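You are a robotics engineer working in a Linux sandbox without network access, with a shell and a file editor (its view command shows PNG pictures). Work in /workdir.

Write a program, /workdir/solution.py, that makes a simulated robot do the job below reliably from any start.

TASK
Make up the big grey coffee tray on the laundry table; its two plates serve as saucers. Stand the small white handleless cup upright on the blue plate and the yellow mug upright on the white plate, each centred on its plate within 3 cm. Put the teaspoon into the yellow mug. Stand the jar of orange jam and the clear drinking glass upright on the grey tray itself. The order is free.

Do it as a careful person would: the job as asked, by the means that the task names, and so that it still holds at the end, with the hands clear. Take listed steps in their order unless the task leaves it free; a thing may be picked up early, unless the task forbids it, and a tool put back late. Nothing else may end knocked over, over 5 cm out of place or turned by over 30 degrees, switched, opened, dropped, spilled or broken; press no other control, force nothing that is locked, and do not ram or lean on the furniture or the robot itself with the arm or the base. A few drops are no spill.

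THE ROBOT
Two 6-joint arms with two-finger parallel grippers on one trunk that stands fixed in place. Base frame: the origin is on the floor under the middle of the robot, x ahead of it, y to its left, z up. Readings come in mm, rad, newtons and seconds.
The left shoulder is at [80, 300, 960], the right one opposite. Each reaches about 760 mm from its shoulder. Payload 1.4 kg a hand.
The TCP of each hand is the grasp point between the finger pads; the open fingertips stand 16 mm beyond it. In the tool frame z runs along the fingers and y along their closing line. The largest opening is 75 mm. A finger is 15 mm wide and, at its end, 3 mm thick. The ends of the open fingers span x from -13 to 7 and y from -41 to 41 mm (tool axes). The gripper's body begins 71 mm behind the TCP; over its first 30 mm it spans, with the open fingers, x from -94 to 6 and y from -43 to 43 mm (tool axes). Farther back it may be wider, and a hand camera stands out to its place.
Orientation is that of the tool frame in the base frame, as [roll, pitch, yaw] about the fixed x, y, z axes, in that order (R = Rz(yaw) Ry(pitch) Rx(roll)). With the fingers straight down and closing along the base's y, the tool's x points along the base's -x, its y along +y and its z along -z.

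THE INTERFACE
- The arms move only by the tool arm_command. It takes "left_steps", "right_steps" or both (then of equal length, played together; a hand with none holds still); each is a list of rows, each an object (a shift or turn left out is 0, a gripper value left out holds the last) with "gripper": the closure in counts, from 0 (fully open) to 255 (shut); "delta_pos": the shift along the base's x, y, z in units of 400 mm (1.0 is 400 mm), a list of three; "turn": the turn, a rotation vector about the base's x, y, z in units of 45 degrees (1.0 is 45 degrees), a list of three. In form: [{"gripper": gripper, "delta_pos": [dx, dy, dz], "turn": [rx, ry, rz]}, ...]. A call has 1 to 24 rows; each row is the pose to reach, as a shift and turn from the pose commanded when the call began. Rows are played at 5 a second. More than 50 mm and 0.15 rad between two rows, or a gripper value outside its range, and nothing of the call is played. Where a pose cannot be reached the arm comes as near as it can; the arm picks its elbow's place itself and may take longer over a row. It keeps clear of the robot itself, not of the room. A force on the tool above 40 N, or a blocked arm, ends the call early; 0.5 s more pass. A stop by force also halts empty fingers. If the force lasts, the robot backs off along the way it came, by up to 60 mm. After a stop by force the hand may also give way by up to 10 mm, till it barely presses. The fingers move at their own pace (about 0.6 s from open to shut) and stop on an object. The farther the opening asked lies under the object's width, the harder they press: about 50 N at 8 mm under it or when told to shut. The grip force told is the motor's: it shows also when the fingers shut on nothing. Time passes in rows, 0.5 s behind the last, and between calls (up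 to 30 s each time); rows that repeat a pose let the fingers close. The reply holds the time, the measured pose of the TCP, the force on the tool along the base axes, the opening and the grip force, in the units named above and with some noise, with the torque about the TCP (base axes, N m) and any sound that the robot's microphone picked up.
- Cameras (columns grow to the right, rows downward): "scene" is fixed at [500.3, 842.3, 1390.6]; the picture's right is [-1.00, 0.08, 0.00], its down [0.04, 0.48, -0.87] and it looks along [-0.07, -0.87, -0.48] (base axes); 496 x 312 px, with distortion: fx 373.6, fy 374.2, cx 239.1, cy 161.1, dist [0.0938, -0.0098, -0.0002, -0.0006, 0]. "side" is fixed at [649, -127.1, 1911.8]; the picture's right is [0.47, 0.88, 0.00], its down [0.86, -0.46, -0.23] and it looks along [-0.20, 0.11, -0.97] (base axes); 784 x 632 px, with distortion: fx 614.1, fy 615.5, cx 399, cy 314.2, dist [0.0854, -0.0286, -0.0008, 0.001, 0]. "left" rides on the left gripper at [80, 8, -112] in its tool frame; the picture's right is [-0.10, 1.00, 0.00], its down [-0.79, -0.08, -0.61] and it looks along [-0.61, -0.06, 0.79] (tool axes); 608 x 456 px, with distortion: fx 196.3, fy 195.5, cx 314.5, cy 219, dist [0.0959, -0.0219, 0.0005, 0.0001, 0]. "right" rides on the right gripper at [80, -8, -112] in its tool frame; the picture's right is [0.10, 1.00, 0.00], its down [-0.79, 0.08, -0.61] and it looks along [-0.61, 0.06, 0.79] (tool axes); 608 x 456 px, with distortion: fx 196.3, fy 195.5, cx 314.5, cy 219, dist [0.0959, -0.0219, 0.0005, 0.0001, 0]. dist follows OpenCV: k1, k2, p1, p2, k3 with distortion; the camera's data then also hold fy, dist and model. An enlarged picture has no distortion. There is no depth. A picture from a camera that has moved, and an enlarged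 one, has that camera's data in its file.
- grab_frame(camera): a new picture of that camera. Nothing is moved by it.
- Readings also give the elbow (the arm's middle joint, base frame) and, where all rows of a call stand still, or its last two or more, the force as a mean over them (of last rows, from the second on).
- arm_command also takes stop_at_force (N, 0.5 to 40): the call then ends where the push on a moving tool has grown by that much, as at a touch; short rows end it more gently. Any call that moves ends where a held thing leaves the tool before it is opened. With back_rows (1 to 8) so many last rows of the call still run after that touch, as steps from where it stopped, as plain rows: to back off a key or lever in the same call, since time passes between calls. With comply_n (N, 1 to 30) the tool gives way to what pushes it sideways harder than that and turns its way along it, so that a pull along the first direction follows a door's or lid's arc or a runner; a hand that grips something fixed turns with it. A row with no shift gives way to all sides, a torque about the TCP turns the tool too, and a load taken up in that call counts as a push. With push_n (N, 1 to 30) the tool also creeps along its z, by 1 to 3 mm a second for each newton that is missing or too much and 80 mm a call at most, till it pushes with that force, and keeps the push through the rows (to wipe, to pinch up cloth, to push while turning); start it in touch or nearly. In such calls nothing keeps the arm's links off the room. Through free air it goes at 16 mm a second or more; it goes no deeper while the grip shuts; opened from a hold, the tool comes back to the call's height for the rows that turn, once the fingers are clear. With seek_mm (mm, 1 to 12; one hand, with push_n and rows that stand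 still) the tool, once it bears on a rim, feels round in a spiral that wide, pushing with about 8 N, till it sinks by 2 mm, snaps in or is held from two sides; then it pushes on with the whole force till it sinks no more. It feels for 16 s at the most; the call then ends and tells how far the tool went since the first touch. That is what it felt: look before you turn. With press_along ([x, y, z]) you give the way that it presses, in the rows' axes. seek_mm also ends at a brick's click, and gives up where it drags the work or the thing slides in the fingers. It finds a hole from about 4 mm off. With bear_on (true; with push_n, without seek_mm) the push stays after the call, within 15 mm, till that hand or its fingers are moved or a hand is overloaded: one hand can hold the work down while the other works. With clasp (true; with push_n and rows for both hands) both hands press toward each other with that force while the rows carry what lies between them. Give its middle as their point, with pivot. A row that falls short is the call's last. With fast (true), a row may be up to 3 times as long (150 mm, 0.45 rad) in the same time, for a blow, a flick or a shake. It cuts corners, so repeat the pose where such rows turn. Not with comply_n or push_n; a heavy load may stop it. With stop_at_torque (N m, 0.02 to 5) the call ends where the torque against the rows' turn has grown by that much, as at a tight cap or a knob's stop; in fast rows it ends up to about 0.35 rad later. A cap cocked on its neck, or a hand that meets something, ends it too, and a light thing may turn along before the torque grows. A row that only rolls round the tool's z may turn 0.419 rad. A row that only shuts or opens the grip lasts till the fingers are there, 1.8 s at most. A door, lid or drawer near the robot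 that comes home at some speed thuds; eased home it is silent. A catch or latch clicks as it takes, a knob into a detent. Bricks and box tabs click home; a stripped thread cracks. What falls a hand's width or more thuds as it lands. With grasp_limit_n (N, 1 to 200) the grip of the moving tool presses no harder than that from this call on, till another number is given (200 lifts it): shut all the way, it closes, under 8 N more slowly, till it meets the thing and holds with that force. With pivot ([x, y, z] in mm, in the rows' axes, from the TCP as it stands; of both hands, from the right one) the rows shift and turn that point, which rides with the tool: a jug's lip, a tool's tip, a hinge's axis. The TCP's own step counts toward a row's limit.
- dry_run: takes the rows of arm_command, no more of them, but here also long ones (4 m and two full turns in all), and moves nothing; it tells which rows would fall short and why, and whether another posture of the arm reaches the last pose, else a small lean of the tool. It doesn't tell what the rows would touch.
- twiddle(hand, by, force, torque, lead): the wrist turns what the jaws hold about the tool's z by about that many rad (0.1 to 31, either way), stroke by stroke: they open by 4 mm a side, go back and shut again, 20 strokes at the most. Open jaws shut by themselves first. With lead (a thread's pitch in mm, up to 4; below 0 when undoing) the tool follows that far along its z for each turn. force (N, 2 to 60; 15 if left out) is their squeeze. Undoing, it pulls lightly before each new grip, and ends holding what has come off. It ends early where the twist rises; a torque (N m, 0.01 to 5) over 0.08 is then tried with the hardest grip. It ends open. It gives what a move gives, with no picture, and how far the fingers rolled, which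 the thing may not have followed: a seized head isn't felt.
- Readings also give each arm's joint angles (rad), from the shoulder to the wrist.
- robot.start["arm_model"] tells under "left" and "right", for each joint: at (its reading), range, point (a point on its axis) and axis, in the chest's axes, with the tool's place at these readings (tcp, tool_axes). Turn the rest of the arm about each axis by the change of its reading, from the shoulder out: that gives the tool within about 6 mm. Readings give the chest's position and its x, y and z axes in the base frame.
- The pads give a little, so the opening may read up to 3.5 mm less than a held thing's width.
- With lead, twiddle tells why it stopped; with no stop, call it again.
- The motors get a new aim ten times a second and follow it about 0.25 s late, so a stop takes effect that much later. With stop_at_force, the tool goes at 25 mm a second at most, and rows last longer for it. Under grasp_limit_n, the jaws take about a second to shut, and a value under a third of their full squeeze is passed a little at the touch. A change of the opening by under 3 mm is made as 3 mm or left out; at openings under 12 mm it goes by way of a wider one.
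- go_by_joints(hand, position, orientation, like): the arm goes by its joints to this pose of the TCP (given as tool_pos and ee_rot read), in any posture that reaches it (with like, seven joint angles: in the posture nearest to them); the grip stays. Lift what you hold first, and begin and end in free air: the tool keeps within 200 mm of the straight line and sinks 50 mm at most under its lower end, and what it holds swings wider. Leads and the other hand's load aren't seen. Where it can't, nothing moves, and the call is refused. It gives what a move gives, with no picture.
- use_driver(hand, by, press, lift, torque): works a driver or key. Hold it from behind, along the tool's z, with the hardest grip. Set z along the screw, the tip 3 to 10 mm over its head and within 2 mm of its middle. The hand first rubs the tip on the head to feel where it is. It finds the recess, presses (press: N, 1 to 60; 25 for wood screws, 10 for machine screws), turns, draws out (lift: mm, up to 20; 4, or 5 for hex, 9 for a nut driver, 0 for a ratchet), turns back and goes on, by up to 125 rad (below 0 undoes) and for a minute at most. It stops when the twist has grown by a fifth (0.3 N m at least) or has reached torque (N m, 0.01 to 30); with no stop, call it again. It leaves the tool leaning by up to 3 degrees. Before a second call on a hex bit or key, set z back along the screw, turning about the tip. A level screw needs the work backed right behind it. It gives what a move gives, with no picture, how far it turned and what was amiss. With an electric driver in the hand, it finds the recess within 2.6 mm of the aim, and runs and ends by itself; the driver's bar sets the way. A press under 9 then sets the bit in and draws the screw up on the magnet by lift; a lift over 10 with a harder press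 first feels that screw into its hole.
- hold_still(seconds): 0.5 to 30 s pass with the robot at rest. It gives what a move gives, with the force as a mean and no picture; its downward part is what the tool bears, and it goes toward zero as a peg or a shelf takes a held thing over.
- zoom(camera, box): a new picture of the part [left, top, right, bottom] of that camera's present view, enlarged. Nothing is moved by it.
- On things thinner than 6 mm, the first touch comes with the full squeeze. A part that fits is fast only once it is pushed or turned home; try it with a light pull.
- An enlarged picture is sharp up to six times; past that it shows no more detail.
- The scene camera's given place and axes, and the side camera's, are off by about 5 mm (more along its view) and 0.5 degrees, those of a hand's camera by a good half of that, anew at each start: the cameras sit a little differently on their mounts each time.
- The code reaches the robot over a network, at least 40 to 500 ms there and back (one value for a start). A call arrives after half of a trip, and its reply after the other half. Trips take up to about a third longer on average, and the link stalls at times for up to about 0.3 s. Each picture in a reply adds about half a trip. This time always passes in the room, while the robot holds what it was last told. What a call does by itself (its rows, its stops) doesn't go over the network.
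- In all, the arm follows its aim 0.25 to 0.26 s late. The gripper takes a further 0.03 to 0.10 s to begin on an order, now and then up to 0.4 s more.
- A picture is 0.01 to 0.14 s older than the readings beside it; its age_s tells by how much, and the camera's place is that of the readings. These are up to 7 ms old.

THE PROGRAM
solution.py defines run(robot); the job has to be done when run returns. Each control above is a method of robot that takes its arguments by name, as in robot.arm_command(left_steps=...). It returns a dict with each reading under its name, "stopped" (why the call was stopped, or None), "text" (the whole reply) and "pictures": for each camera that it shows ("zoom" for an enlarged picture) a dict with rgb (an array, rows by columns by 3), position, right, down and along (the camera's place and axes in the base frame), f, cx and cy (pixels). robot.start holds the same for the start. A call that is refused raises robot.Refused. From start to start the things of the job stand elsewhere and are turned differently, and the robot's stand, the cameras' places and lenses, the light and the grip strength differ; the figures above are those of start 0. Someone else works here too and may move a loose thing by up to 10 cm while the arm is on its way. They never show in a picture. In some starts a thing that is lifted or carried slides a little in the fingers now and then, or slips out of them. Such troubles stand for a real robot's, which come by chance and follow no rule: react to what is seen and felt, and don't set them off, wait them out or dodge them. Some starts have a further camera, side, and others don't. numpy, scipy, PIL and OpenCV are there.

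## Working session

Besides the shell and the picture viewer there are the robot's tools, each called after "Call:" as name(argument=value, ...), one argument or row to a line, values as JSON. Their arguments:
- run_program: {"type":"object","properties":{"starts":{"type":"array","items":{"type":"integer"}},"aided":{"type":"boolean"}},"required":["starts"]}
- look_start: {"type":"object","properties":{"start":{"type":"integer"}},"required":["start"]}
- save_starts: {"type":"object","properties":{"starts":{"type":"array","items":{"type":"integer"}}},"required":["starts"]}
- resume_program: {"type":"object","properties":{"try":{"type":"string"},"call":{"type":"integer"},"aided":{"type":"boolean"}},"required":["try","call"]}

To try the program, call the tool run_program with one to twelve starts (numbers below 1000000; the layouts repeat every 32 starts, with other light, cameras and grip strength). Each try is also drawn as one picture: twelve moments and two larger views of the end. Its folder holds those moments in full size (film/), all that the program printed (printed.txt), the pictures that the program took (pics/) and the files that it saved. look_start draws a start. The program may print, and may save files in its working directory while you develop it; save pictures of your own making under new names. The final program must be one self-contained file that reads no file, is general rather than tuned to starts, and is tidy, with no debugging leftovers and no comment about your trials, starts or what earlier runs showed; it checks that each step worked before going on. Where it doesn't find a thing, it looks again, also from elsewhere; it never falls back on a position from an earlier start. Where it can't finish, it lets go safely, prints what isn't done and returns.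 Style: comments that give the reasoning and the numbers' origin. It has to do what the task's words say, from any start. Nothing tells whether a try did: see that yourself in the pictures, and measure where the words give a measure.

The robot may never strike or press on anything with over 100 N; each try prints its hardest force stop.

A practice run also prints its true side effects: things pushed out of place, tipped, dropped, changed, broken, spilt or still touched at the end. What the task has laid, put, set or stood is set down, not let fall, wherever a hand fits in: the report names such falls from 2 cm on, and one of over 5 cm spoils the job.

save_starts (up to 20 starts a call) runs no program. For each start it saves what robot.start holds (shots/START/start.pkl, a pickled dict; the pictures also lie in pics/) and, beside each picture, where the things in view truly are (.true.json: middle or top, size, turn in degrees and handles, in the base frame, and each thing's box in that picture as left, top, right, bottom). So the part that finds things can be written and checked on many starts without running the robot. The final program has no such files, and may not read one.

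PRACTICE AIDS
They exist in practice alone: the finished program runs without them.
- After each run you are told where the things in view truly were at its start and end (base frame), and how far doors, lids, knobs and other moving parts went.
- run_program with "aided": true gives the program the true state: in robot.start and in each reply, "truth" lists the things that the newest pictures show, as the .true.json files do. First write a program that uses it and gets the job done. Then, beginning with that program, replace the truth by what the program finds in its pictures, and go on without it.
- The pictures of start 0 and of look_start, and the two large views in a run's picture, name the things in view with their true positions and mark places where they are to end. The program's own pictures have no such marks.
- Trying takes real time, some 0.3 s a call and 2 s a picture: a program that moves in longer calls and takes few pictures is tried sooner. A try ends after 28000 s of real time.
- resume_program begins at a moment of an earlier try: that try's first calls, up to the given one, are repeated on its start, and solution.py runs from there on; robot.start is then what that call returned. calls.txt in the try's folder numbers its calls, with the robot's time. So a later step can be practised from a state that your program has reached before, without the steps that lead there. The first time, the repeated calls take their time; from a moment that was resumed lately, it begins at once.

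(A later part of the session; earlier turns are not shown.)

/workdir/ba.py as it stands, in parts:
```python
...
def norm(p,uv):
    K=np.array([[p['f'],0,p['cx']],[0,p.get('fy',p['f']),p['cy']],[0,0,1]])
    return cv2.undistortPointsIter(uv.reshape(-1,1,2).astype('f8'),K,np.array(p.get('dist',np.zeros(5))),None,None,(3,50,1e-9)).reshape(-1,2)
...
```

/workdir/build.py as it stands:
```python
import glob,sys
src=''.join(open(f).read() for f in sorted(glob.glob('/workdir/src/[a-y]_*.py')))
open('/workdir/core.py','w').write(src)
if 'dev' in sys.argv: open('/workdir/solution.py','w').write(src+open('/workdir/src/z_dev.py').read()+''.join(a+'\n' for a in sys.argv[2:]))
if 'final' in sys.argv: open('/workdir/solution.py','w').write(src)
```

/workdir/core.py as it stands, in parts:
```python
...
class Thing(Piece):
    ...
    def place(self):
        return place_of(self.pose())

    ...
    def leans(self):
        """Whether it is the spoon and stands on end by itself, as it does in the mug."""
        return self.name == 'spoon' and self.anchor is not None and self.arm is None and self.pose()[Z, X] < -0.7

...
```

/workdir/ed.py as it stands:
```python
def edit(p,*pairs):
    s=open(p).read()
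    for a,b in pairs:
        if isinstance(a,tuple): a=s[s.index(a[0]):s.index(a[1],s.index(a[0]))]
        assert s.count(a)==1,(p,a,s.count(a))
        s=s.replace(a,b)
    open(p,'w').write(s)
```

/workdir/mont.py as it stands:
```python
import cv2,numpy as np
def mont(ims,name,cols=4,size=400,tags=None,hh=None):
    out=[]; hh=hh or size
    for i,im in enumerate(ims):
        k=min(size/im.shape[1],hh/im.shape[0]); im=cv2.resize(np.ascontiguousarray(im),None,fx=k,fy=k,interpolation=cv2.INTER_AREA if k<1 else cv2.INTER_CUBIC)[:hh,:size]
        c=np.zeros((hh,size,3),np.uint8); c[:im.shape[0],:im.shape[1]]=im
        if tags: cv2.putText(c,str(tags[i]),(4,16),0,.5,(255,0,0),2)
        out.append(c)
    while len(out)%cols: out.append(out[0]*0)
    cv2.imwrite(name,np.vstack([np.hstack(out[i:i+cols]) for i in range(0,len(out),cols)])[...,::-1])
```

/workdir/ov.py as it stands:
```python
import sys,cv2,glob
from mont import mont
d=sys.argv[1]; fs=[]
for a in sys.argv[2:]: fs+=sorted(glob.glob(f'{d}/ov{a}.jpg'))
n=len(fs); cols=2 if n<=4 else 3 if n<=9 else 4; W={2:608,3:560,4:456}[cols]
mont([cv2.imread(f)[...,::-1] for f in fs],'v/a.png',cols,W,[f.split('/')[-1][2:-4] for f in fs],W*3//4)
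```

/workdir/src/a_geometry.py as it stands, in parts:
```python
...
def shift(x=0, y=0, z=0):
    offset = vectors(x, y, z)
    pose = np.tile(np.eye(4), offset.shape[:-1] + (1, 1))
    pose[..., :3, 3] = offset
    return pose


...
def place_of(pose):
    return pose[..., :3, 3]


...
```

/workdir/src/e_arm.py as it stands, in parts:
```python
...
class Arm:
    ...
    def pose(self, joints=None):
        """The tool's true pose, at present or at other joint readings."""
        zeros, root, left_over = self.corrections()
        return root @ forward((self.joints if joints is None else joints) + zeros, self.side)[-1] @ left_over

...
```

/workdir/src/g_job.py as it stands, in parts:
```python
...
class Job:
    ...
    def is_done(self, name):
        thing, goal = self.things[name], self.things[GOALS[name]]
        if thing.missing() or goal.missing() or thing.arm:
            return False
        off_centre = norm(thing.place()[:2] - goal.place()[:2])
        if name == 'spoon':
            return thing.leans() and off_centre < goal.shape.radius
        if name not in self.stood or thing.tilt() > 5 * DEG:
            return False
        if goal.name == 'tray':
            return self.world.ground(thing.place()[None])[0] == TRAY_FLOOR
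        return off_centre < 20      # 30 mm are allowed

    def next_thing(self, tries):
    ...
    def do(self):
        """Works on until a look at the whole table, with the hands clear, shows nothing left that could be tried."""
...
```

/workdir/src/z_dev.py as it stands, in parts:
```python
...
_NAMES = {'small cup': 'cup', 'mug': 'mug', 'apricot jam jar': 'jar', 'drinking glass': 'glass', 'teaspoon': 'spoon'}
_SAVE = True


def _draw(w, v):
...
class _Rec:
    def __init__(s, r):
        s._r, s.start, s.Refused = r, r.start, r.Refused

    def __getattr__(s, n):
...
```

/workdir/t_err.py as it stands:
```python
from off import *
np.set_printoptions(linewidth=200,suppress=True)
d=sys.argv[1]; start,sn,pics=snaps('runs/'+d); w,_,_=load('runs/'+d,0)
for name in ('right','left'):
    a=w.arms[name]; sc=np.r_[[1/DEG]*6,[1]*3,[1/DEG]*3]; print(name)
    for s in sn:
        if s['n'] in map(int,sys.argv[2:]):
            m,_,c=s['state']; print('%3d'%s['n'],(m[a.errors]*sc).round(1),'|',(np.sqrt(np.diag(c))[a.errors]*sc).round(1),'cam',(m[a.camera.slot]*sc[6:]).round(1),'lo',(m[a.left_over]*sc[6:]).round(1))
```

```bash
cd /workdir; cp -r src bak/src_020; for d in runs/020_start*; do ls $d/pics | grep -c '000_side.png'; done | tr '\n' ' '; echo; ls shots/*/pics/*side.png | wc -l; ls -d shots/* | wc -l; cat sm.py; python3 sm.py '020*' | cut -c1-260
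```

```text
1 1 1 1 1 1 1 1 
24
24
import sys,re,glob
for pat in sys.argv[1:]:
  for d in sorted(glob.glob('runs/'+pat)):
    try: L=open(d+'/trace.txt').read().split('\n')
    except FileNotFoundError: print(d,'no trace'); continue
    out=[]; f=lambda s:'['+','.join('%.0f'%float(x) for x in s.strip('[] ').split())+']'
    for l in L:
        w=l.split()
        if not w: continue
        if w[0]=='miss': m=f(l[5:])
        elif w[0]=='width': out.append('\n  %s miss%s w%s'%(w[1],m,w[2]))
        elif w[0] in('stands','tip'): out.append(w[0]+f(l[len(w[0]):]))
        elif w[0]=='touch': out.append('t%.0f'%float(w[1]))
        elif w[0]=='put': out.append('q%s'%w[-1])
        elif w[0]=='dip': out.append('dip%s'%w[1])
        elif w[0]=='DROP': out.append('\n  '+l)
        elif w[0]=='TROUBLE': out.append('\n  !!'+l[8:90])
        elif w[0].startswith('look'):
            for part in l.split(': ',1)[1].split('; '):
                p=part.split()
                if 'HELD' in part or 'LOST' in part: out.append('#%s:%s%s'%(w[0][5:],'' if 'HELD' in part else p[0],p[1]))
        elif w[0]=='cpu' or 'Error' in l: out.append('\n  '+l)
    print(d[5:],' '.join(out))
020_start73 
  mug miss[0,-1,-0] w7.4 #4:1.07[-5,-3,1] q1.0 #5:1.05[-5,-3,1] t3 #6:1.05[-4,-2,2] stands[4,-1,3] t2 
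  spoon miss[-1,0,2] w7.0 #11:1.01[-2,-2,0] dip0.99 #12:0.89[-3,-2,3] #13:0.84[-1,-3,0] tip[-2,-2,72] tip[-0,1,11] 
  cup miss[-2,1,-3] w5.8 #20:1.03[-1,-4,2] q1.0 #21:1.09[-2,-3,1] t1 #22:0.83[-2,-4,1] stands[3,1,1] 
  jar miss[-1,1,-2] w60.1 #27:1.04[-1,-4,1] q1.0 #28:1.09[-1,-5,1] t-0 #29:1.15[0,-5,0] stands[1,-2,-1] 
  glass miss[1,-1,1] w4.7 #34:1.03[-2,-4,1] q1.0 #35:0.98[-1,-4,1] t1 #36:0.99[-1,-4,0] stands[0,-0,1] 
  cpu 48 s, calls 213
020_start74 
  mug miss[-1,1,-1] w7.4 #4:1.12[-3,-2,-3] q0.36 #5:1.06[3,-2,1] q1.0 #6:1.05[2,0,1] t1 #7:1.02[3,1,1] stands[3,-2,2] t1 
  spoon miss[-1,-0,1] w7.1 #12:1.07[2,-2,1] dip0.99 #13:1.11[2,-2,0] #14:1.09[1,-3,-1] tip[-1,-0,76] tip[-2,-0,12] 
  cup miss[-1,2,-3] w5.6 #19:1.01[-1,-3,1] q1.0 #20:1.08[-1,-3,0] t1 #21:0.85[0,-3,0] stands[2,1,0] 
  jar miss[0,1,0] w60.1 #26:1.36[1,-2,1] q1.0 #27:1.48[0,-3,2] t-0 #28:1.40[1,-3,1] stands[0,-1,-0] 
  glass miss[-1,-0,-1] w5.0 #33:0.81[1,-4,0] q1.0 #34:0.99[1,-4,1] t0 #35:0.97[0,-4,1] stands[1,-1,1] 
  cpu 46 s, calls 198
020_start75 
  mug miss[-1,-0,0] w7.8 #4:1.05[2,-8,0] q1.0 #5:0.95[3,-6,1] t2 #6:0.89[4,-5,1] stands[3,-1,2] t1 
  spoon miss[-1,-0,1] w1.7 #11:1.09[3,-5,0] dip0.94 #12:1.15[1,-5,0] #13:1.20[2,-5,0] tip[-5,3,65] tip[-2,-1,11] 
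  cup miss[-0,0,-0] w5.8 #18:1.04[2,-5,1] q1.0 #19:1.18[1,-4,0] t-1 #20:0.97[1,-4,0] stands[4,2,0] 
  jar miss[-0,-0,-0] w59.8 #25:1.10[2,-3,1] q1.0 #26:1.00[4,-5,1] t-0 #27:1.08[3,-5,1] stands[-0,2,-0] 
  glass miss[-0,-1,0] w4.8 #32:1.04[1,-4,0] q1.0 #33:1.13[2,-4,1] t1 #34:1.10[1,-5,1] stands[0,-1,1] 
  cpu 41 s, calls 182
020_start77 
  mug miss[-1,-0,-1] w7.3 #4:1.22[-2,4,2] q1.0 
  !!the left arm stopped: stopped in row 6 (left hand): the held thing left the tool;  
  !!the fingers do not hold the mug 
  mug miss[-0,-1,-0] w6.3 #9:1.36[-3,2,2] q1.0 
  !!the left arm stopped: stopped in row 6 (left hand): the held thing left the tool;  
  !!the fingers do not hold the mug 
  mug miss[-1,-1,-0] w8.4 #14:1.11[-2,1,2] q1.0 #15:1.11[-1,1,0] t3 #16:1.10[-1,2,2] stands[-2,1,2] t-1 
  spoon miss[1,-1,0] w6.6 #23:0.97[-4,1,0] dip0.93 #24:0.99[-5,2,2] #25:1.10[-4,1,1] tip[-5,-1,73] tip[-6,-0,11] 
  cup miss[0,1,-0] w5.6 #30:1.09[-4,0,0] q1.0 #31:1.07[-3,0,2] t3 #32:0.91[-3,1,0] stands[1,1,1] 
  jar miss[1,1,2] w59.1 #37:1.26[-3,0,2] q1.0 #38:1.34[-3,-1,2] t0 #39:1.34[-2,-1,0] stands[-0,-1,-1] 
  glass miss[-1,0,-1] w4.2 #44:1.30[-3,0,0] q1.0 #45:1.10[-2,-2,0] t2 #46:0.96[-1,-3,2] stands[-2,1,4] 
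  cpu 95 s, calls 285
020_start78 
  mug miss[2,-0,-1] w7.6 #4:1.24[1,2,2] q1.0 #5:1.11[1,2,2] t2 #6:0.98[1,3,2] stands[6,-2,3] t2 
  spoon miss[-1,2,2] w7.3 #11:1.08[2,1,1] dip0.99 #12:0.99[1,-1,0] #13:0.96[3,0,0] tip[-5,1,67] tip[-1,0,6] 
  cup miss[1,-0,1] w5.9 #18:1.18[-2,-2,1] q1.0 #19:1.22[1,-1,0] t2 #20:0.92[1,0,1] stands[3,1,1] 
  jar miss[-1,0,-0] w59.7 #25:1.09[2,0,2] q1.0 #26:1.34[2,0,1] t1 #27:1.31[2,0,1] stands[0,1,0] 
  glass miss[-1,-0,-2] w5.0 #32:1.21[3,0,1] q1.0 #33:1.17[2,0,0] t0 #34:1.10[2,0,1] stands[1,-1,1] 
  cpu 51 s, calls 216
020_start79 
  mug miss[-0,-1,-0] w7.6 #4:1.05[-3,-1,4] q1.0 #5:1.04[-2,0,2] t3 #6:0.93[-1,1,2] stands[7,-3,4] t-3 
  spoon miss[1,-1,-2] w6.8 #13:1.05[-1,-1,2] dip0.99 #14:1.09[0,-3,-1] #15:1.08[0,-2,-1] tip[0,2,73] tip[-3,1,9] 
  cup miss[1,0,1] w5.3 #20:1.12[-2,-2,0] q1.0 #21:1.09[-1,-3,0] t1 #22:0.92[-1,-2,0] stands[3,1,1] 
  jar miss[0,-1,1] w60.0 #27:1.13[0,-2,2] q1.0 #28:1.29[0,-3,1] t1 #29:1.23[0,-4,1] stands[1,-0,-0] 
  glass miss[-1,1,-0] w4.9 #34:1.17[-1,-2,1] q1.0 #35:1.08[-1,-3,0] t1 #36:1.00[1,-3,0] stands[0,-2,1] 
  cpu 55 s, calls 228
020_start81 
  mug miss[-5,2,-4] w9.6 #4:0.83[1,-6,3] q1.0 #5:0.81[1,-6,3] t4 #6:0.76[1,-5,4] stands[-2,-1,5] t1 
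  spoon miss[-1,1,1] w6.9 #11:1.18[-1,-3,1] dip0.99 #12:1.02[0,-4,-1] #13:1.01[0,-4,-1] tip[-2,-0,73] tip[-2,1,7] 
  cup miss[-1,0,-1] w5.9 #18:1.07[-2,-5,1] q0.5 #19:1.26[-2,-5,0] t1 #20:0.83[-1,-5,1] stands[3,1,1] 
  jar miss[-1,-0,-0] w59.7 #25:1.12[0,-3,2] q1.0 #26:1.61[1,-6,-1] t-0 #27:1.57[2,-5,1] stands[2,-0,-1] 
  glass miss[-0,0,-2] w5.0 #32:1.04[0,-5,0] q1.0 #33:1.14[-1,-5,1] t-0 #34:0.96[-2,-5,1] stands[1,-2,1] 
  cpu 44 s, calls 194
020_start82 
  mug miss[-0,0,0] w6.6 #6:1.34[-4,3,2] q1.0 #7:1.19[-3,3,2] t4 #8:1.12[-2,3,2] stands[5,-2,3] t2 
  spoon miss[-2,2,1] w7.0 #13:1.08[-1,1,1] dip0.99 #14:0.94[-1,0,0] #15:0.93[-1,1,0] tip[-2,-0,76] tip[-2,0,7] 
  cup miss[-0,1,-1] w5.7 #20:1.09[-3,0,1] q1.0 #21:1.11[-2,0,1] t4 #22:0.89[-1,0,1] stands[2,-1,2] 
  jar miss[-2,0,-2] w59.4 #27:1.23[-2,0,2] q1.0 #28:1.26[-1,-1,1] t0 #29:1.38[-1,-2,1] stands[1,-1,-0] 
  glass miss[-1,-1,-1] w4.8 #34:1.17[-2,0,1] q1.0 #35:1.23[-2,-1,0] t5 #36:1.16[-2,-1,0] stands[1,-4,0] 
  cpu 47 s, calls 199
```

```bash
cd /workdir; python3 - <<'EOF'
from ed import edit
edit('src/z_dev.py',
("""        s._r, s.start, s.Refused = r, r.start, r.Refused
""","""        s._r, s.start, s.Refused = r, dict(r.start), r.Refused
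        s.start['pictures'] = {n: p for n, p in r.start['pictures'].items() if n not in _HIDE}
"""),
("_SAVE = True\n","_SAVE = True\n_HIDE = []\n"))
edit('src/g_job.py',
("""        off_centre = norm(thing.place()[:2] - goal.place()[:2])
        if name == 'spoon':
            return thing.leans() and off_centre < goal.shape.radius
""","""        off_centre = norm(thing.place()[:2] - goal.place()[:2])
        if name == 'spoon':
            return thing.leans() and off_centre < goal.shape.radius
"""),
("""        return off_centre < 20      # 30 mm are allowed
""","""        # 30 mm are allowed. With its handle counted in, the mug's middle lies 20 mm off its axis; both have to do.
        middle = place_of(thing.pose() @ shift(20 * (name == 'mug')))
        return off_centre < 20 and norm(middle[:2] - goal.place()[:2]) < 28
"""))
EOF
python3 build.py dev "_HIDE.append('side')"
```

```text
(no output)
```

Call:
run_program(
  starts=[83,84,85,86,87,96],
  aided=true,
)

```text
start 83: the program ran to its end; ended at 208 s after 196 calls; force stops 0; side effects: none; picture: runs/021_start83/film.png
truly, at the start (base frame, mm): small cup middle [531.0, -416.0, 899.0], turned 103.0 degrees; plate middle [630.0, -166.0, 875.0], turned 90.0 degrees; mug middle [479.0, 429.0, 901.0], turned 90.0 degrees; plate middle [630.0, 46.0, 875.0], turned 90.0 degrees; teaspoon middle [450.0, -60.0, 871.0], turned 90.0 degrees; apricot jam jar middle [464.0, 257.0, 911.0], turned 98.0 degrees; drip tray top [570.0, -60.0, 864.0], turned 90.0 degrees; drinking glass middle [573.0, 237.0, 913.0], turned -65.0 degrees; lid middle [464.0, 257.0, 959.0], turned 98.0 degrees; coin middle [700.0, -470.0, 861.0], turned 90.0 degrees; peg drawer middle [623.0, -600.0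, 668.0], slid to 0.0 (shut 0.0, open 368.0); rolled sports sock pair middle [712.0, -347.0, 883.0]; denim patch middle [733.0, 352.0, 861.0], its own corners [[673.0, 438.0, 862.0], [662.0, 280.0, 862.0], [789.0, 268.0, 863.0], [800.0, 426.0, 861.0]], 100% lying open; drip tray middle [570.0, -60.0, 869.0], turned 90.0 degrees
truly, at the end (base frame, mm): small cup middle [633.0, -164.0, 908.0], turned 129.0 degrees; plate middle [631.0, -166.0, 875.0], turned 90.0 degrees; mug middle [647.0, 57.0, 910.0], turned 45.0 degrees; plate middle [631.0, 46.0, 875.0], turned 90.0 degrees; teaspoon middle [656.0, 58.0, 938.0], turned -155.0 degrees; apricot jam jar middle [461.0, -25.0, 915.0], turned 65.0 degrees; drip tray top [572.0, -59.0, 864.0], turned 90.0 degrees; drinking glass middle [462.0, 96.0, 917.0], turned -90.0 degrees; lid middle [461.0, -25.0, 963.0], turned 65.0 degrees
truly, parts that move: peg drawer slides from 0 (shut) to 368 (open) mm: 0 at the start, 0 to 0 on the way, 0 at the end; bobbin winder slider slides from 0 (shut) to 30 (open) mm: 0 at the start, 0 to 0 on the way, 0 at the end; thread drawer slides from 0 (shut) to 368 (open) mm: 0 at the start, 0 to 0 on the way, 0 at the end; ultrasonic start button slides from 0 (shut) to 4 (open) mm: -0 at the start, -0 to -0 on the way, -0 at the end; button press lever turns from -55 (shut) to 0 (open) degrees: -55 at the start, -55 to -55 on the way, -55 at the end; ultrasonic cleaner lid turns from 0 (shut) to 100 (open) degrees: -0 at the start, -0 to -0 on the way, -0 at the end
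The tray is made up.

start 84: the program ran to its end; ended at 216 s after 192 calls; force stops 0; side effects: none; picture: runs/021_start84/film.png
truly, at the start (base frame, mm): small cup middle [543.0, -483.0, 899.0], turned 7.0 degrees; plate middle [580.0, -216.0, 875.0], turned 90.0 degrees; mug middle [418.0, 342.0, 901.0], turned 90.0 degrees; plate middle [580.0, -4.0, 875.0], turned 90.0 degrees; teaspoon middle [400.0, -110.0, 871.0], turned 90.0 degrees; apricot jam jar middle [373.0, 188.0, 911.0], turned -154.0 degrees; drip tray top [520.0, -110.0, 864.0], turned 90.0 degrees; drinking glass middle [540.0, 189.0, 913.0], turned 82.0 degrees; denim patch middle [683.0, 302.0, 861.0], its own corners [[623.0, 388.0, 862.0], [612.0, 230.0, 862.0], [739.0, 218.0, 863.0], [750.0, 376.0, 861.0]], 100% lying open; lid middle [373.0, 188.0, 959.0], turned -154.0 degrees; brass bangle middle [670.0, 445.0, 870.0], turned 90.0 degrees; notions tray middle [670.0, 470.0, 880.0], turned -90.0 degrees; coin middle [650.0, -520.0, 861.0], turned 90.0 degrees; steel bobbin middle [670.0, 590.0, 869.0], turned -90.0 degrees; button blank middle [720.0, 50.0, 862.0], turned 90.0 degrees; peg drawer middle [573.0, -650.0, 668.0], slid to 0.0 (shut 0.0, open 368.0)
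truly, at the end (base frame, mm): small cup middle [582.0, -214.0, 908.0], turned 30.0 degrees; plate middle [581.0, -216.0, 875.0], turned 90.0 degrees; mug middle [591.0, 14.0, 910.0], turned 62.0 degrees; plate middle [581.0, -4.0, 875.0], turned 90.0 degrees; teaspoon middle [604.0, 13.0, 938.0], turned -146.0 degrees; apricot jam jar middle [411.0, -75.0, 915.0], turned 179.0 degrees; drip tray top [522.0, -109.0, 864.0], turned 90.0 degrees; drinking glass middle [416.0, 44.0, 917.0], turned 64.0 degrees; lid middle [411.0, -75.0, 963.0], turned 179.0 degrees; drip tray middle [522.0, -109.0, 869.0], turned 90.0 degrees
truly, parts that move: peg drawer slides from 0 (shut) to 368 (open) mm: 0 at the start, 0 to 0 on the way, 0 at the end; bobbin winder slider slides from 0 (shut) to 30 (open) mm: 0 at the start, 0 to 0 on the way, 0 at the end; button press lever turns from -55 (shut) to 0 (open) degrees: -55 at the start, -55 to -55 on the way, -55 at the end; thread drawer slides from 0 (shut) to 368 (open) mm: 0 at the start, 0 to 0 on the way, 0 at the end; ultrasonic start button slides from 0 (shut) to 4 (open) mm: -0 at the start, -0 to -0 on the way, -0 at the end; ultrasonic cleaner lid turns from 0 (shut) to 100 (open) degrees: -0 at the start, -0 to -0 on the way, -0 at the end
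The tray is made up.

start 85: the program ran to its end; ended at 225 s after 180 calls; force stops 0; side effects: none; picture: runs/021_start85/film.png
truly, at the start (base frame, mm): small cup middle [518.0, -375.0, 899.0], turned -116.0 degrees; plate middle [630.0, -166.0, 875.0], turned 90.0 degrees; mug middle [577.0, 447.0, 901.0], turned 90.0 degrees; plate middle [630.0, 46.0, 875.0], turned 90.0 degrees; teaspoon middle [450.0, -60.0, 871.0], turned 90.0 degrees; apricot jam jar middle [473.0, 366.0, 911.0], turned 167.0 degrees; drip tray top [570.0, -60.0, 864.0], turned 90.0 degrees; drinking glass middle [490.0, 259.0, 913.0], turned 79.0 degrees; lid middle [473.0, 366.0, 959.0], turned 167.0 degrees; coin middle [700.0, -470.0, 861.0], turned 90.0 degrees; peg drawer middle [623.0, -600.0, 668.0], slid to 0.0 (shut 0.0, open 368.0); rolled sports sock pair middle [712.0, -347.0, 883.0]; denim patch middle [733.0, 352.0, 861.0], its own corners [[673.0, 438.0, 862.0], [662.0, 280.0, 862.0], [789.0, 268.0, 863.0], [800.0, 426.0, 861.0]], 100% lying open; drip tray middle [570.0, -60.0, 869.0], turned 90.0 degrees
truly, at the end (base frame, mm): small cup middle [633.0, -165.0, 908.0], turned -94.0 degrees; plate middle [631.0, -165.0, 875.0], turned 90.0 degrees; mug middle [629.0, 62.0, 910.0], turned 109.0 degrees; plate middle [631.0, 47.0, 875.0], turned 90.0 degrees; teaspoon middle [647.0, 52.0, 930.0], turned -150.0 degrees; apricot jam jar middle [462.0, -25.0, 915.0], turned 118.0 degrees; drip tray top [572.0, -59.0, 864.0], turned 90.0 degrees; drinking glass middle [462.0, 95.0, 917.0], turned 55.0 degrees; lid middle [462.0, -25.0, 963.0], turned 118.0 degrees
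truly, parts that move: peg drawer slides from 0 (shut) to 368 (open) mm: 0 at the start, 0 to 0 on the way, 0 at the end; bobbin winder slider slides from 0 (shut) to 30 (open) mm: 0 at the start, 0 to 0 on the way, 0 at the end; sewing speed slider slides from 0 (shut) to 30 (open) mm: 0 at the start, 0 to 0 on the way, 0 at the end; thread drawer slides from 0 (shut) to 368 (open) mm: 0 at the start, 0 to 0 on the way, 0 at the end; ultrasonic start button slides from 0 (shut) to 4 (open) mm: -0 at the start, -0 to -0 on the way, -0 at the end; button press lever turns from -55 (shut) to 0 (open) degrees: -55 at the start, -55 to -55 on the way, -55 at the end; ultrasonic cleaner lid turns from 0 (shut) to 100 (open) degrees: -0 at the start, -0 to -0 on the way, -0 at the end
The tray is made up.

start 86: the program ran to its end; ended at 270 s after 214 calls; force stops 0; side effects: none; picture: runs/021_start86/film.png
truly, at the start (base frame, mm): small cup middle [604.0, -333.0, 899.0], turned 78.0 degrees; plate middle [630.0, -66.0, 875.0], turned 90.0 degrees; mug middle [589.0, 441.0, 901.0], turned 90.0 degrees; plate middle [630.0, 146.0, 875.0], turned 90.0 degrees; teaspoon middle [450.0, 40.0, 871.0], turned 90.0 degrees; apricot jam jar middle [426.0, 412.0, 911.0], turned 83.0 degrees; drip tray top [570.0, 40.0, 864.0], turned 90.0 degrees; drinking glass middle [602.0, 324.0, 913.0], turned 6.0 degrees; lid middle [426.0, 412.0, 959.0], turned 83.0 degrees; coin middle [700.0, -370.0, 861.0], turned 90.0 degrees; rolled sports sock pair middle [712.0, -247.0, 883.0]; peg drawer middle [623.0, -500.0, 668.0], slid to 0.0 (shut 0.0, open 368.0); drip tray middle [570.0, 40.0, 869.0], turned 90.0 degrees; rolled sports sock pair middle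 [809.0, -327.0, 884.0]
truly, at the end (base frame, mm): small cup middle [637.0, -60.0, 908.0], turned 78.0 degrees; plate middle [632.0, -65.0, 875.0], turned 90.0 degrees; mug middle [656.0, 150.0, 910.0], turned -13.0 degrees; plate middle [632.0, 147.0, 875.0], turned 90.0 degrees; teaspoon middle [614.0, 146.0, 939.0], turned 26.0 degrees; apricot jam jar middle [462.0, 77.0, 915.0], turned 36.0 degrees; drip tray top [572.0, 42.0, 864.0], turned 90.0 degrees; drinking glass middle [465.0, 195.0, 917.0], turned -16.0 degrees; lid middle [462.0, 77.0, 963.0], turned 36.0 degrees
truly, parts that move: peg drawer slides from 0 (shut) to 368 (open) mm: 0 at the start, 0 to 0 on the way, 0 at the end; bobbin winder slider slides from 0 (shut) to 30 (open) mm: 0 at the start, 0 to 0 on the way, 0 at the end; button press lever turns from -55 (shut) to 0 (open) degrees: -55 at the start, -55 to -55 on the way, -55 at the end; thread drawer slides from 0 (shut) to 368 (open) mm: 0 at the start, 0 to 0 on the way, 0 at the end; sewing machine handwheel turns from 0 (shut) to 360 (open) degrees: 0 at the start, 0 to 0 on the way, 0 at the end; ultrasonic start button slides from 0 (shut) to 4 (open) mm: -0 at the start, -0 to -0 on the way, -0 at the end; ultrasonic cleaner lid turns from 0 (shut) to 100 (open) degrees: -0 at the start, -0 to -0 on the way, -0 at the end
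Trouble: the left arm stopped: stopped in row 6 (left hand): the held thing left the tool; the commanded pose is now the measured one
Trouble: the fingers do not hold the mug
The tray is made up.

start 87: the program ran to its end; ended at 272 s after 213 calls; force stops 0; side effects: none; picture: runs/021_start87/film.png
truly, at the start (base frame, mm): small cup middle [622.0, -457.0, 899.0], turned -173.0 degrees; plate middle [630.0, -166.0, 875.0], turned 90.0 degrees; mug middle [543.0, 411.0, 901.0], turned 90.0 degrees; plate middle [630.0, 46.0, 875.0], turned 90.0 degrees; teaspoon middle [450.0, -60.0, 871.0], turned 90.0 degrees; apricot jam jar middle [416.0, 271.0, 911.0], turned 2.0 degrees; drip tray top [570.0, -60.0, 864.0], turned 90.0 degrees; drinking glass middle [539.0, 238.0, 913.0], turned -14.0 degrees; lid middle [416.0, 271.0, 959.0], turned 2.0 degrees; brass bangle middle [720.0, 495.0, 870.0], turned 90.0 degrees; thread drawer middle [623.0, 540.0, 668.0], slid to 0.0 (shut 0.0, open 368.0); drip tray middle [570.0, -60.0, 869.0], turned 90.0 degrees; denim patch middle [733.0, 352.0, 861.0], its own corners [[673.0, 438.0, 862.0], [662.0, 280.0, 862.0], [789.0, 268.0, 863.0], [800.0, 426.0, 861.0]], 100% lying open; notions tray middle [720.0, 520.0, 880.0], turned -90.0 degrees; rolled sports sock pair middle [712.0, -347.0, 883.0]; steel bobbin middle [720.0, 640.0, 869.0], turned -90.0 degrees
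truly, at the end (base frame, mm): small cup middle [633.0, -164.0, 908.0], turned -144.0 degrees; plate middle [631.0, -166.0, 875.0], turned 90.0 degrees; mug middle [648.0, 59.0, 910.0], turned 49.0 degrees; plate middle [631.0, 46.0, 875.0], turned 90.0 degrees; teaspoon middle [648.0, 49.0, 930.0], turned -166.0 degrees; apricot jam jar middle [463.0, -25.0, 915.0], turned -31.0 degrees; drip tray top [571.0, -59.0, 864.0], turned 90.0 degrees; drinking glass middle [469.0, 105.0, 917.0], turned -25.0 degrees; lid middle [463.0, -25.0, 963.0], turned -31.0 degrees
truly, parts that move: thread drawer slides from 0 (shut) to 368 (open) mm: 0 at the start, 0 to 0 on the way, 0 at the end; bobbin winder slider slides from 0 (shut) to 30 (open) mm: 0 at the start, 0 to 0 on the way, 0 at the end; ultrasonic start button slides from 0 (shut) to 4 (open) mm: -0 at the start, -0 to -0 on the way, -0 at the end; button press lever turns from -55 (shut) to 0 (open) degrees: -55 at the start, -55 to -55 on the way, -55 at the end; ultrasonic cleaner lid turns from 0 (shut) to 100 (open) degrees: -0 at the start, -0 to -0 on the way, -0 at the end
The tray is made up.

start 96: the program ran to its end; ended at 220 s after 194 calls; force stops 0; side effects: none; picture: runs/021_start96/film.png
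truly, at the start (base frame, mm): small cup middle [591.0, -356.0, 899.0], turned 20.0 degrees; plate middle [630.0, -166.0, 875.0], turned 90.0 degrees; mug middle [532.0, 370.0, 901.0], turned 90.0 degrees; plate middle [630.0, 46.0, 875.0], turned 90.0 degrees; teaspoon middle [450.0, -60.0, 871.0], turned 90.0 degrees; apricot jam jar middle [471.0, 233.0, 911.0], turned 151.0 degrees; drip tray top [570.0, -60.0, 864.0], turned 90.0 degrees; drinking glass middle [584.0, 249.0, 913.0], turned -165.0 degrees; lid middle [471.0, 233.0, 959.0], turned 151.0 degrees; drip tray middle [570.0, -60.0, 869.0], turned 90.0 degrees; rolled sports sock pair middle [712.0, -347.0, 883.0]; coin middle [700.0, -470.0, 861.0], turned 90.0 degrees; denim patch middle [733.0, 352.0, 861.0], its own corners [[673.0, 438.0, 862.0], [662.0, 280.0, 862.0], [789.0, 268.0, 863.0], [800.0, 426.0, 861.0]], 100% lying open
truly, at the end (base frame, mm): small cup middle [635.0, -164.0, 908.0], turned 46.0 degrees; plate middle [631.0, -166.0, 875.0], turned 90.0 degrees; mug middle [638.0, 60.0, 910.0], turned 80.0 degrees; plate middle [631.0, 46.0, 875.0], turned 90.0 degrees; teaspoon middle [658.0, 55.0, 937.0], turned -155.0 degrees; apricot jam jar middle [460.0, -23.0, 915.0], turned 119.0 degrees; drip tray top [571.0, -59.0, 864.0], turned 90.0 degrees; drinking glass middle [462.0, 94.0, 917.0], turned 166.0 degrees; lid middle [460.0, -23.0, 963.0], turned 119.0 degrees
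truly, parts that move: bobbin winder slider slides from 0 (shut) to 30 (open) mm: 0 at the start, 0 to 0 on the way, 0 at the end; button press lever turns from -55 (shut) to 0 (open) degrees: -55 at the start, -55 to -55 on the way, -55 at the end; thread drawer slides from 0 (shut) to 368 (open) mm: 0 at the start, 0 to 0 on the way, 0 at the end; ultrasonic start button slides from 0 (shut) to 4 (open) mm: -0 at the start, -0 to -0 on the way, -0 at the end; ultrasonic cleaner lid turns from 0 (shut) to 100 (open) degrees: -0 at the start, -0 to -0 on the way, -0 at the end
The tray is made up.
```

```bash
cd /workdir; python3 sm.py '021*' | cut -c1-230 | grep -v -E '^  (cup|jar)'; python3 - <<'EOF'
import glob
print(sorted(glob.glob('runs/021_start87/film/*'))[-4:])
EOF
```

```text
021_start83 
  mug miss[0,-0,1] w7.2 #4:1.14[-3,-3,0] q1.0 #5:1.24[0,-2,1] t3 #6:1.02[0,-1,2] stands[4,-1,3] t1 
  spoon miss[-2,2,0] w7.0 #11:1.24[1,-4,2] dip0.99 #12:1.07[1,-4,-1] #13:1.03[1,-4,-1] tip[-1,1,69] tip[-2,-0,10] 
  glass miss[0,-1,-0] w4.8 #32:1.22[-1,-4,0] q1.0 #33:1.15[-1,-5,0] t0 #34:1.04[-1,-5,0] stands[-0,-1,1] 
  cpu 43 s, calls 196
021_start84 
  mug miss[-1,-1,-2] w7.8 #4:1.04[4,-4,0] q1.0 #5:0.96[4,-5,1] t3 #6:0.91[4,-5,1] stands[3,-0,3] t-7 
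  spoon miss[0,-0,-6] w6.9 #11:0.94[3,-4,1] dip0.99 #12:1.06[4,-6,-2] #13:1.11[3,-7,-2] tip[-2,-1,73] tip[-2,-0,7] 
  glass miss[1,-1,-0] w4.8 #32:1.08[4,-5,1] q1.0 #33:0.80[4,-9,1] t3 #34:0.84[5,-9,0] stands[1,-2,3] 
  cpu 45 s, calls 192
021_start85 
  mug miss[-0,0,0] w7.6 #4:0.93[6,-3,1] q1.0 #5:1.23[6,-3,2] t3 #6:0.97[6,-2,2] stands[4,-3,3] t-1 
  spoon miss[-1,1,-0] w6.8 #11:1.12[5,0,0] dip0.99 #12:0.94[5,0,0] #13:1.03[5,-1,-1] tip[-3,-2,65] tip[-1,-0,8] 
  glass miss[0,0,1] w4.3 #32:1.31[4,0,1] q1.0 #33:1.12[6,-2,1] t2 #34:1.16[6,0,1] stands[-0,-1,2] 
  cpu 41 s, calls 180
021_start86 
  mug miss[0,-2,-1] w6.7 #4:1.16[8,0,0] q1.0 
  !!the left arm stopped: stopped in row 6 (left hand): the held thing left the tool;  
  !!the fingers do not hold the mug 
  mug miss[0,2,0] w6.3 #9:0.91[2,-2,3] q1.0 #10:1.23[4,-5,2] t2 #11:1.00[5,-5,1] stands[1,-0,2] t2 
  spoon miss[-2,-1,1] w1.9 #16:1.02[2,-3,0] dip0.93 #17:1.07[3,-3,0] #18:1.10[2,-4,2] tip[4,6,73] tip[6,-0,10] 
  glass miss[-1,-0,-0] w5.2 #38:0.90[2,-3,0] q1.0 #39:0.99[1,-4,1] t-1 #40:0.93[0,-3,1] stands[0,-1,1] 
  cpu 60 s, calls 214
021_start87 
  mug miss[1,1,-1] w6.6 #4:1.18[1,2,-3] q1.0 #5:1.17[-4,2,1] t5 #6:0.97[6,-1,-6] stands[8,-1,-3] t-2 
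  spoon miss[-1,1,-2] w1.6 #11:0.98[-1,-1,0] dip0.78 #12:0.95[-3,-1,-1] #13:0.92[-2,0,0] tip[-6,-3,71] tip[-9,-0,11] 
  glass miss[-1,0,-1] w4.8 #32:1.26[-3,1,1] q1.0 #33:0.82[-2,0,27] q1.0 #34:0.81[-4,2,9] t7 #35:0.90[4,-6,-1] stands[8,-10,-1] 
  cpu 48 s, calls 213
021_start96 
  mug miss[-0,-0,2] w7.0 #4:0.94[3,0,1] q1.0 #5:1.20[2,0,3] t4 #6:0.84[3,1,2] stands[6,-4,4] t-2 
  spoon miss[-0,-0,-2] w7.0 #11:1.10[3,0,3] dip0.99 #12:1.01[3,-2,-1] #13:1.02[4,-1,-1] tip[1,1,75] tip[-3,0,8] 
  glass miss[-2,0,-3] w5.5 #32:1.16[3,1,1] q1.0 #33:1.12[3,-2,0] t1 #34:1.14[3,-1,1] stands[0,-1,1] 
  cpu 42 s, calls 194
['runs/021_start87/film/08_176s.png', 'runs/021_start87/film/09_209s.png', 'runs/021_start87/film/10_248s.png', 'runs/021_start87/film/11_272s.png']
```

View /workdir/runs/021_start87/film.png

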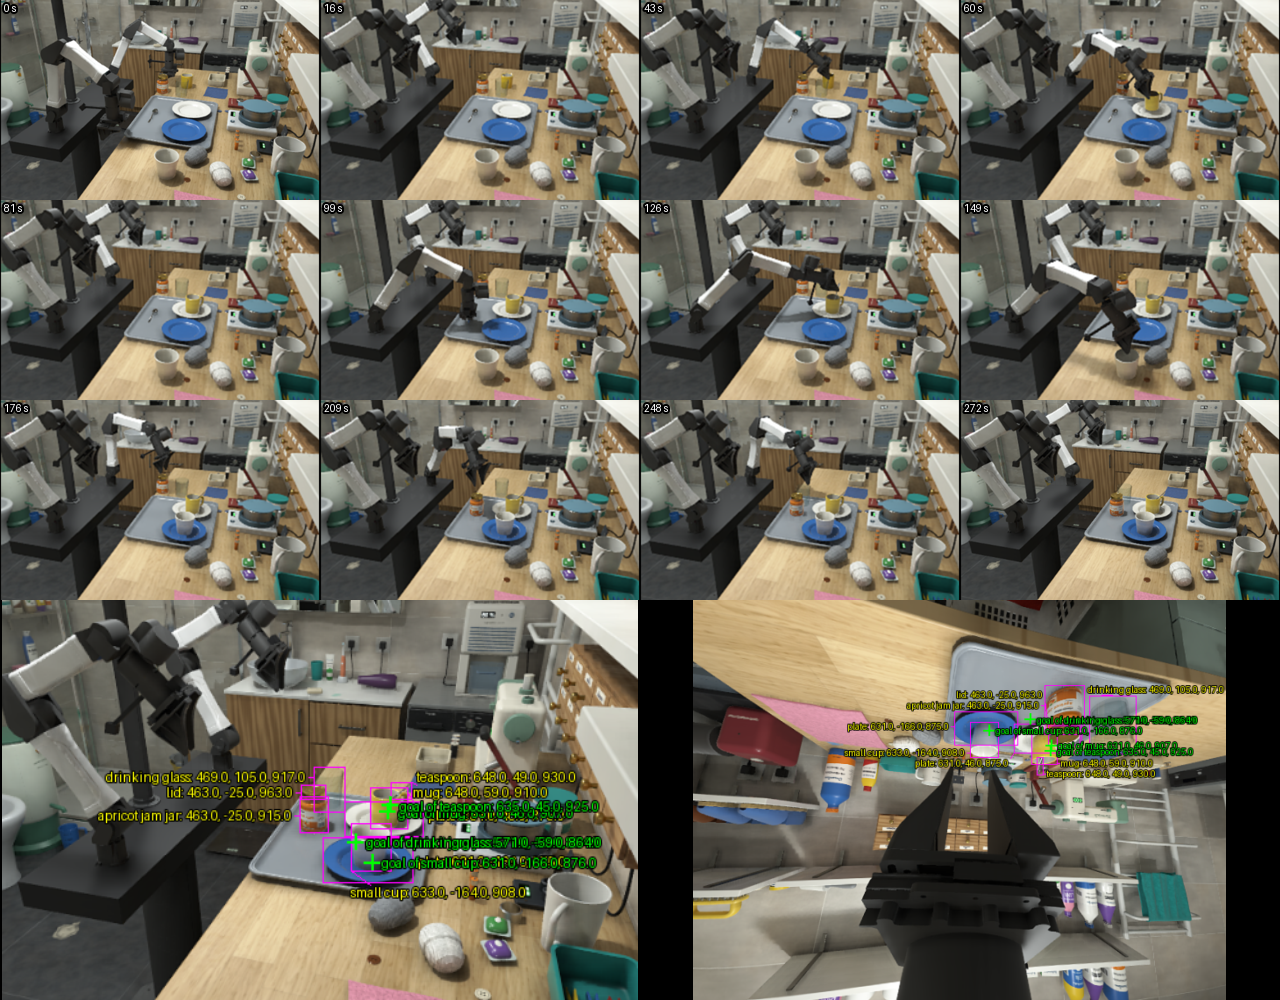

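```bash
cd /workdir; awk '/look#32 /,/look#37 /' runs/021_start87/trace.txt | cut -c1-250; python3 t_err.py 021_start87 5 7 33 34 36 2>&1 | cut -c1-200; python3 ov.py runs/021_start87 32_0 33_0 34_0 35_0 >/dev/null
```

```text
look#32 left n=5: blue 1.04; white 1.16; tray 0.94; mug 1.11[-5,3,0]; jar 0.84[-2,-1,2]; cup 0.95[-2,-1,0]; glass 1.26[-3,1,1] HELD tilt 2.7(2) at [38.0, -34.0, 89.0]; spoon 0.79[1,-1,0]
put [459.5   94.79 864.  ] 1.0
  c173 t232 l rows10 [-60.3, -145.7, 16.7] pos[476.6, 133.8, 987.5] F[5.2, -1.3, 1.1] w2.0 g59  
best_of ['0.47', '0.73', '0.67', '0.85']
look#33 left n=2: tray 1.13; jar 1.20[-2,-1,2]; cup 0.89[-2,-1,0]; glass 0.82[-2,0,27] HELD tilt 11.0(8) at [56.0, -30.0, 75.0]
put [459.36  95.12 864.  ] 1.0
  c176 t236 l rows5 [1.5, -4.8, 3.1] pos[476.4, 129.8, 986.8] F[3.4, -1.4, -2.8] w2.0 g59  
best_of ['0.62', '0.81', '0.75', '0.80']
look#34 left n=2: tray 0.99; jar 1.11[-2,-1,2]; cup 1.00[-2,-1,0]; glass 0.81[-4,2,9] HELD tilt 2.2(1) at [64.0, -29.0, 92.0]
  c179 t238 l rows3 [-0.6, 2.5, -9.1] pos[475.4, 131.4, 983.6] F[4.3, -1.6, 1.3] w2.0 g59  
  c180 t240 l rows3 [0.4, 0.8, -5.9] pos[476.4, 130.8, 983.0] F[1.6, -0.2, -0.3] w2.0 g59  
  c181 t241 l rows3 [-0.6, 1.4, -5.3] pos[477.5, 131.9, 982.1] F[-1.0, 0.1, 1.0] w2.0 g59  
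  c182 t243 l rows3 [-1.7, 0.2, -4.4] pos[478.2, 131.3, 982.0] F[1.8, -0.8, 2.8] w2.0 g60  
  c183 t244 l rows3 [-2.4, 0.8, -4.3] pos[478.1, 130.9, 981.7] F[-0.2, -0.6, 3.6] w2.0 g59  
  c184 t245 l rows3 [-2.3, 1.2, -4.0] pos[478.2, 131.5, 981.4] F[-2.9, 1.8, 1.6] w2.0 g58  
  c185 t247 l rows3 [-2.4, 0.6, -3.7] pos[478.4, 130.2, 981.2] F[1.3, -0.6, 4.7] w2.0 g59  
  c186 t248 l rows4 [-2.6, 1.9, -4.5] pos[478.9, 129.8, 980.6] F[-2.2, 1.3, 1.8] w2.0 g59  
  c187 t250 l rows4 [-3.1, 2.3, -4.8] pos[479.7, 131.0, 980.6] F[2.7, -1.0, 6.4] w2.0 g59  
  c188 t251 l rows4 [-3.9, 1.1, -5.2] pos[479.6, 130.7, 980.3] F[0.5, -0.6, 6.6] w2.0 g59  
  c189 t253 l rows4 [-3.8, 1.4, -5.2] pos[479.7, 131.4, 980.1] F[2.5, -2.0, 8.1] w2.0 g59  
  c190 t255 l rows5 [-0.4, -0.5, 9.9] pos[478.5, 130.6, 980.3] F[-5.4, 2.0, -0.4] w2.0 g59  
touch 6.59 4
best_of ['0.76', '0.92', '0.93', '0.74']
look#35 left n=2: tray 0.96; jar 1.15[-2,-1,2]; cup 0.74[-2,-1,0]; glass 0.90[4,-6,-1] HELD tilt 2.2(2) at [66.0, -34.0, 103.0]
stands [  8.33 -10.24  -0.67]
  c193 t258 l rows1 G153 pos[463.2, 136.0, 966.7] F[0.2, -0.1, 1.1] w30.0 g0  
  c194 t260 l rows7 [-0.4, 0.5, 44.4] pos[454.7, 139.7, 999.0] F[-3.4, 1.3, -2.5] w30.0 g0  
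  c195 t261 l rows4 [8.4, -3.3, 12.5] pos[462.9, 137.4, 1011.9] F[-4.7, 1.2, -2.9] w30.0 g0  
best_of ['0.50', '1.30', '0.24', '0.21']
look#36 left n=5: tray 1.13; mug 1.33[-5,3,0]; jar 1.08[-2,-1,2]; cup 0.79[-2,-1,0]; glass 1.15[-2,-1,0]; spoon 1.00[1,-1,1]
  c203 t268 l rows9 [-200.2, 142.1, 136.9] pos[266.8, 278.5, 1150.0] F[0.4, 1.5, 2.4] w30.0 g0  
look#37 None n=10: blue 1.11; white 1.15; tray 1.04; mug 1.13[-5,3,0]; jar 1.06[-1,-1,2]; cup 1.04[-1,-1,0]; glass 1.14[-1,-1,0]; spoon 1.10[2,0,1]
right
  5 [ 0.3  0.9 -0.  -0.  -0.8 -2.3 -3.3 -0.2 -1.7 -0.  -1.   0. ] | [1.1 1.2 1.1 1.4 1.1 1.  8.3 6.7 4.2 0.9 0.9 0.1] cam [-2.1  2.2  3.  -0.1 -0.1 -0. ] lo [-0. -0. -0.  0. -0. -0.]
  7 [ 0.3  0.8 -0.1 -0.1 -0.8 -2.3 -3.7 -0.5 -2.  -0.  -1.   0. ] | [1.1 1.2 1.1 1.4 1.1 1.  8.3 6.7 4.1 0.9 0.9 0.1] cam [-2.1  2.2  3.  -0.1 -0.1 -0. ] lo [-0.1 -0.1 -0.2 -0.  -0.1 -0. ]
 33 [-0.4  0.8  0.2  0.2 -1.4 -2.6  0.  -0.9 -2.  -0.3 -1.  -0. ] | [0.3 0.4 0.5 0.5 0.2 0.3 2.8 3.6 2.  0.2 0.4 0.1] cam [-2.1  2.6  1.6 -0.2 -0.  -0. ] lo [ 0.6 -0.   0.2  0.   0.1 -0.1]
 34 [-0.4  0.8  0.3  0.2 -1.4 -2.6  0.1 -0.9 -2.1 -0.3 -1.  -0. ] | [0.3 0.4 0.5 0.5 0.2 0.3 2.8 3.6 2.  0.2 0.4 0.1] cam [-2.1  2.6  1.6 -0.2 -0.  -0. ] lo [ 0.5 -0.1  0.3  0.   0.1 -0.1]
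 36 [-0.4  0.8  0.3  0.2 -1.4 -2.6  0.1 -0.9 -2.  -0.3 -1.  -0. ] | [0.3 0.4 0.5 0.5 0.2 0.3 2.8 3.6 2.  0.2 0.4 0.1] cam [-2.1  2.6  1.6 -0.2 -0.  -0. ] lo [ 0.4 -0.   0.2  0.   0.1 -0.1]
left
  5 [ 0.2  1.1 -0.2 -0.2 -0.2 -0.  -7.2  1.8  0.3  0.  -0.8 -0. ] | [0.6 0.8 0.7 0.6 0.5 0.8 5.6 6.2 2.6 0.6 0.8 0.1] cam [-1.1  1.7  0.4 -0.1 -0.   0. ] lo [-0.  0.  0. -0.  0. -0.]
  7 [-0.1  1.3 -0.1  0.1 -0.5 -0.2 -5.2  1.5  0.7  0.1 -1.1  0. ] | [0.4 0.6 0.7 0.6 0.4 0.5 5.1 4.9 2.4 0.3 0.5 0.1] cam [-1.1  1.7  0.  -0.1 -0.   0. ] lo [-0.1  0.2  0.1 -0.   0.1  0. ]
 33 [-0.2  1.1 -0.   0.3 -0.6 -0.3 -3.2  0.4  0.6  0.1 -1.   0. ] | [0.3 0.4 0.5 0.4 0.3 0.3 3.5 3.6 1.9 0.2 0.4 0.1] cam [-0.9  1.9 -0.5 -0.2 -0.   0. ] lo [-0.2 -0.2 -0.3  0.  -0.   0.1]
 34 [-0.2  1.1 -0.   0.3 -0.6 -0.3 -3.2  0.3  0.5  0.1 -1.   0. ] | [0.3 0.4 0.5 0.4 0.3 0.3 3.5 3.6 1.9 0.2 0.3 0.1] cam [-0.9  1.9 -0.5 -0.2 -0.  -0. ] lo [-0.3  0.   0.  -0.  -0.  -0. ]
 36 [-0.2  1.1 -0.2  0.4 -0.6 -0.3 -3.4  0.1  0.4  0.  -1.   0. ] | [0.3 0.4 0.5 0.4 0.3 0.3 3.5 3.6 1.8 0.2 0.3 0.1] cam [-1.   1.8 -0.4 -0.2 -0.   0. ] lo [-0.7 -0.1 -0.2 -0.  -0.1 -0.1]
```

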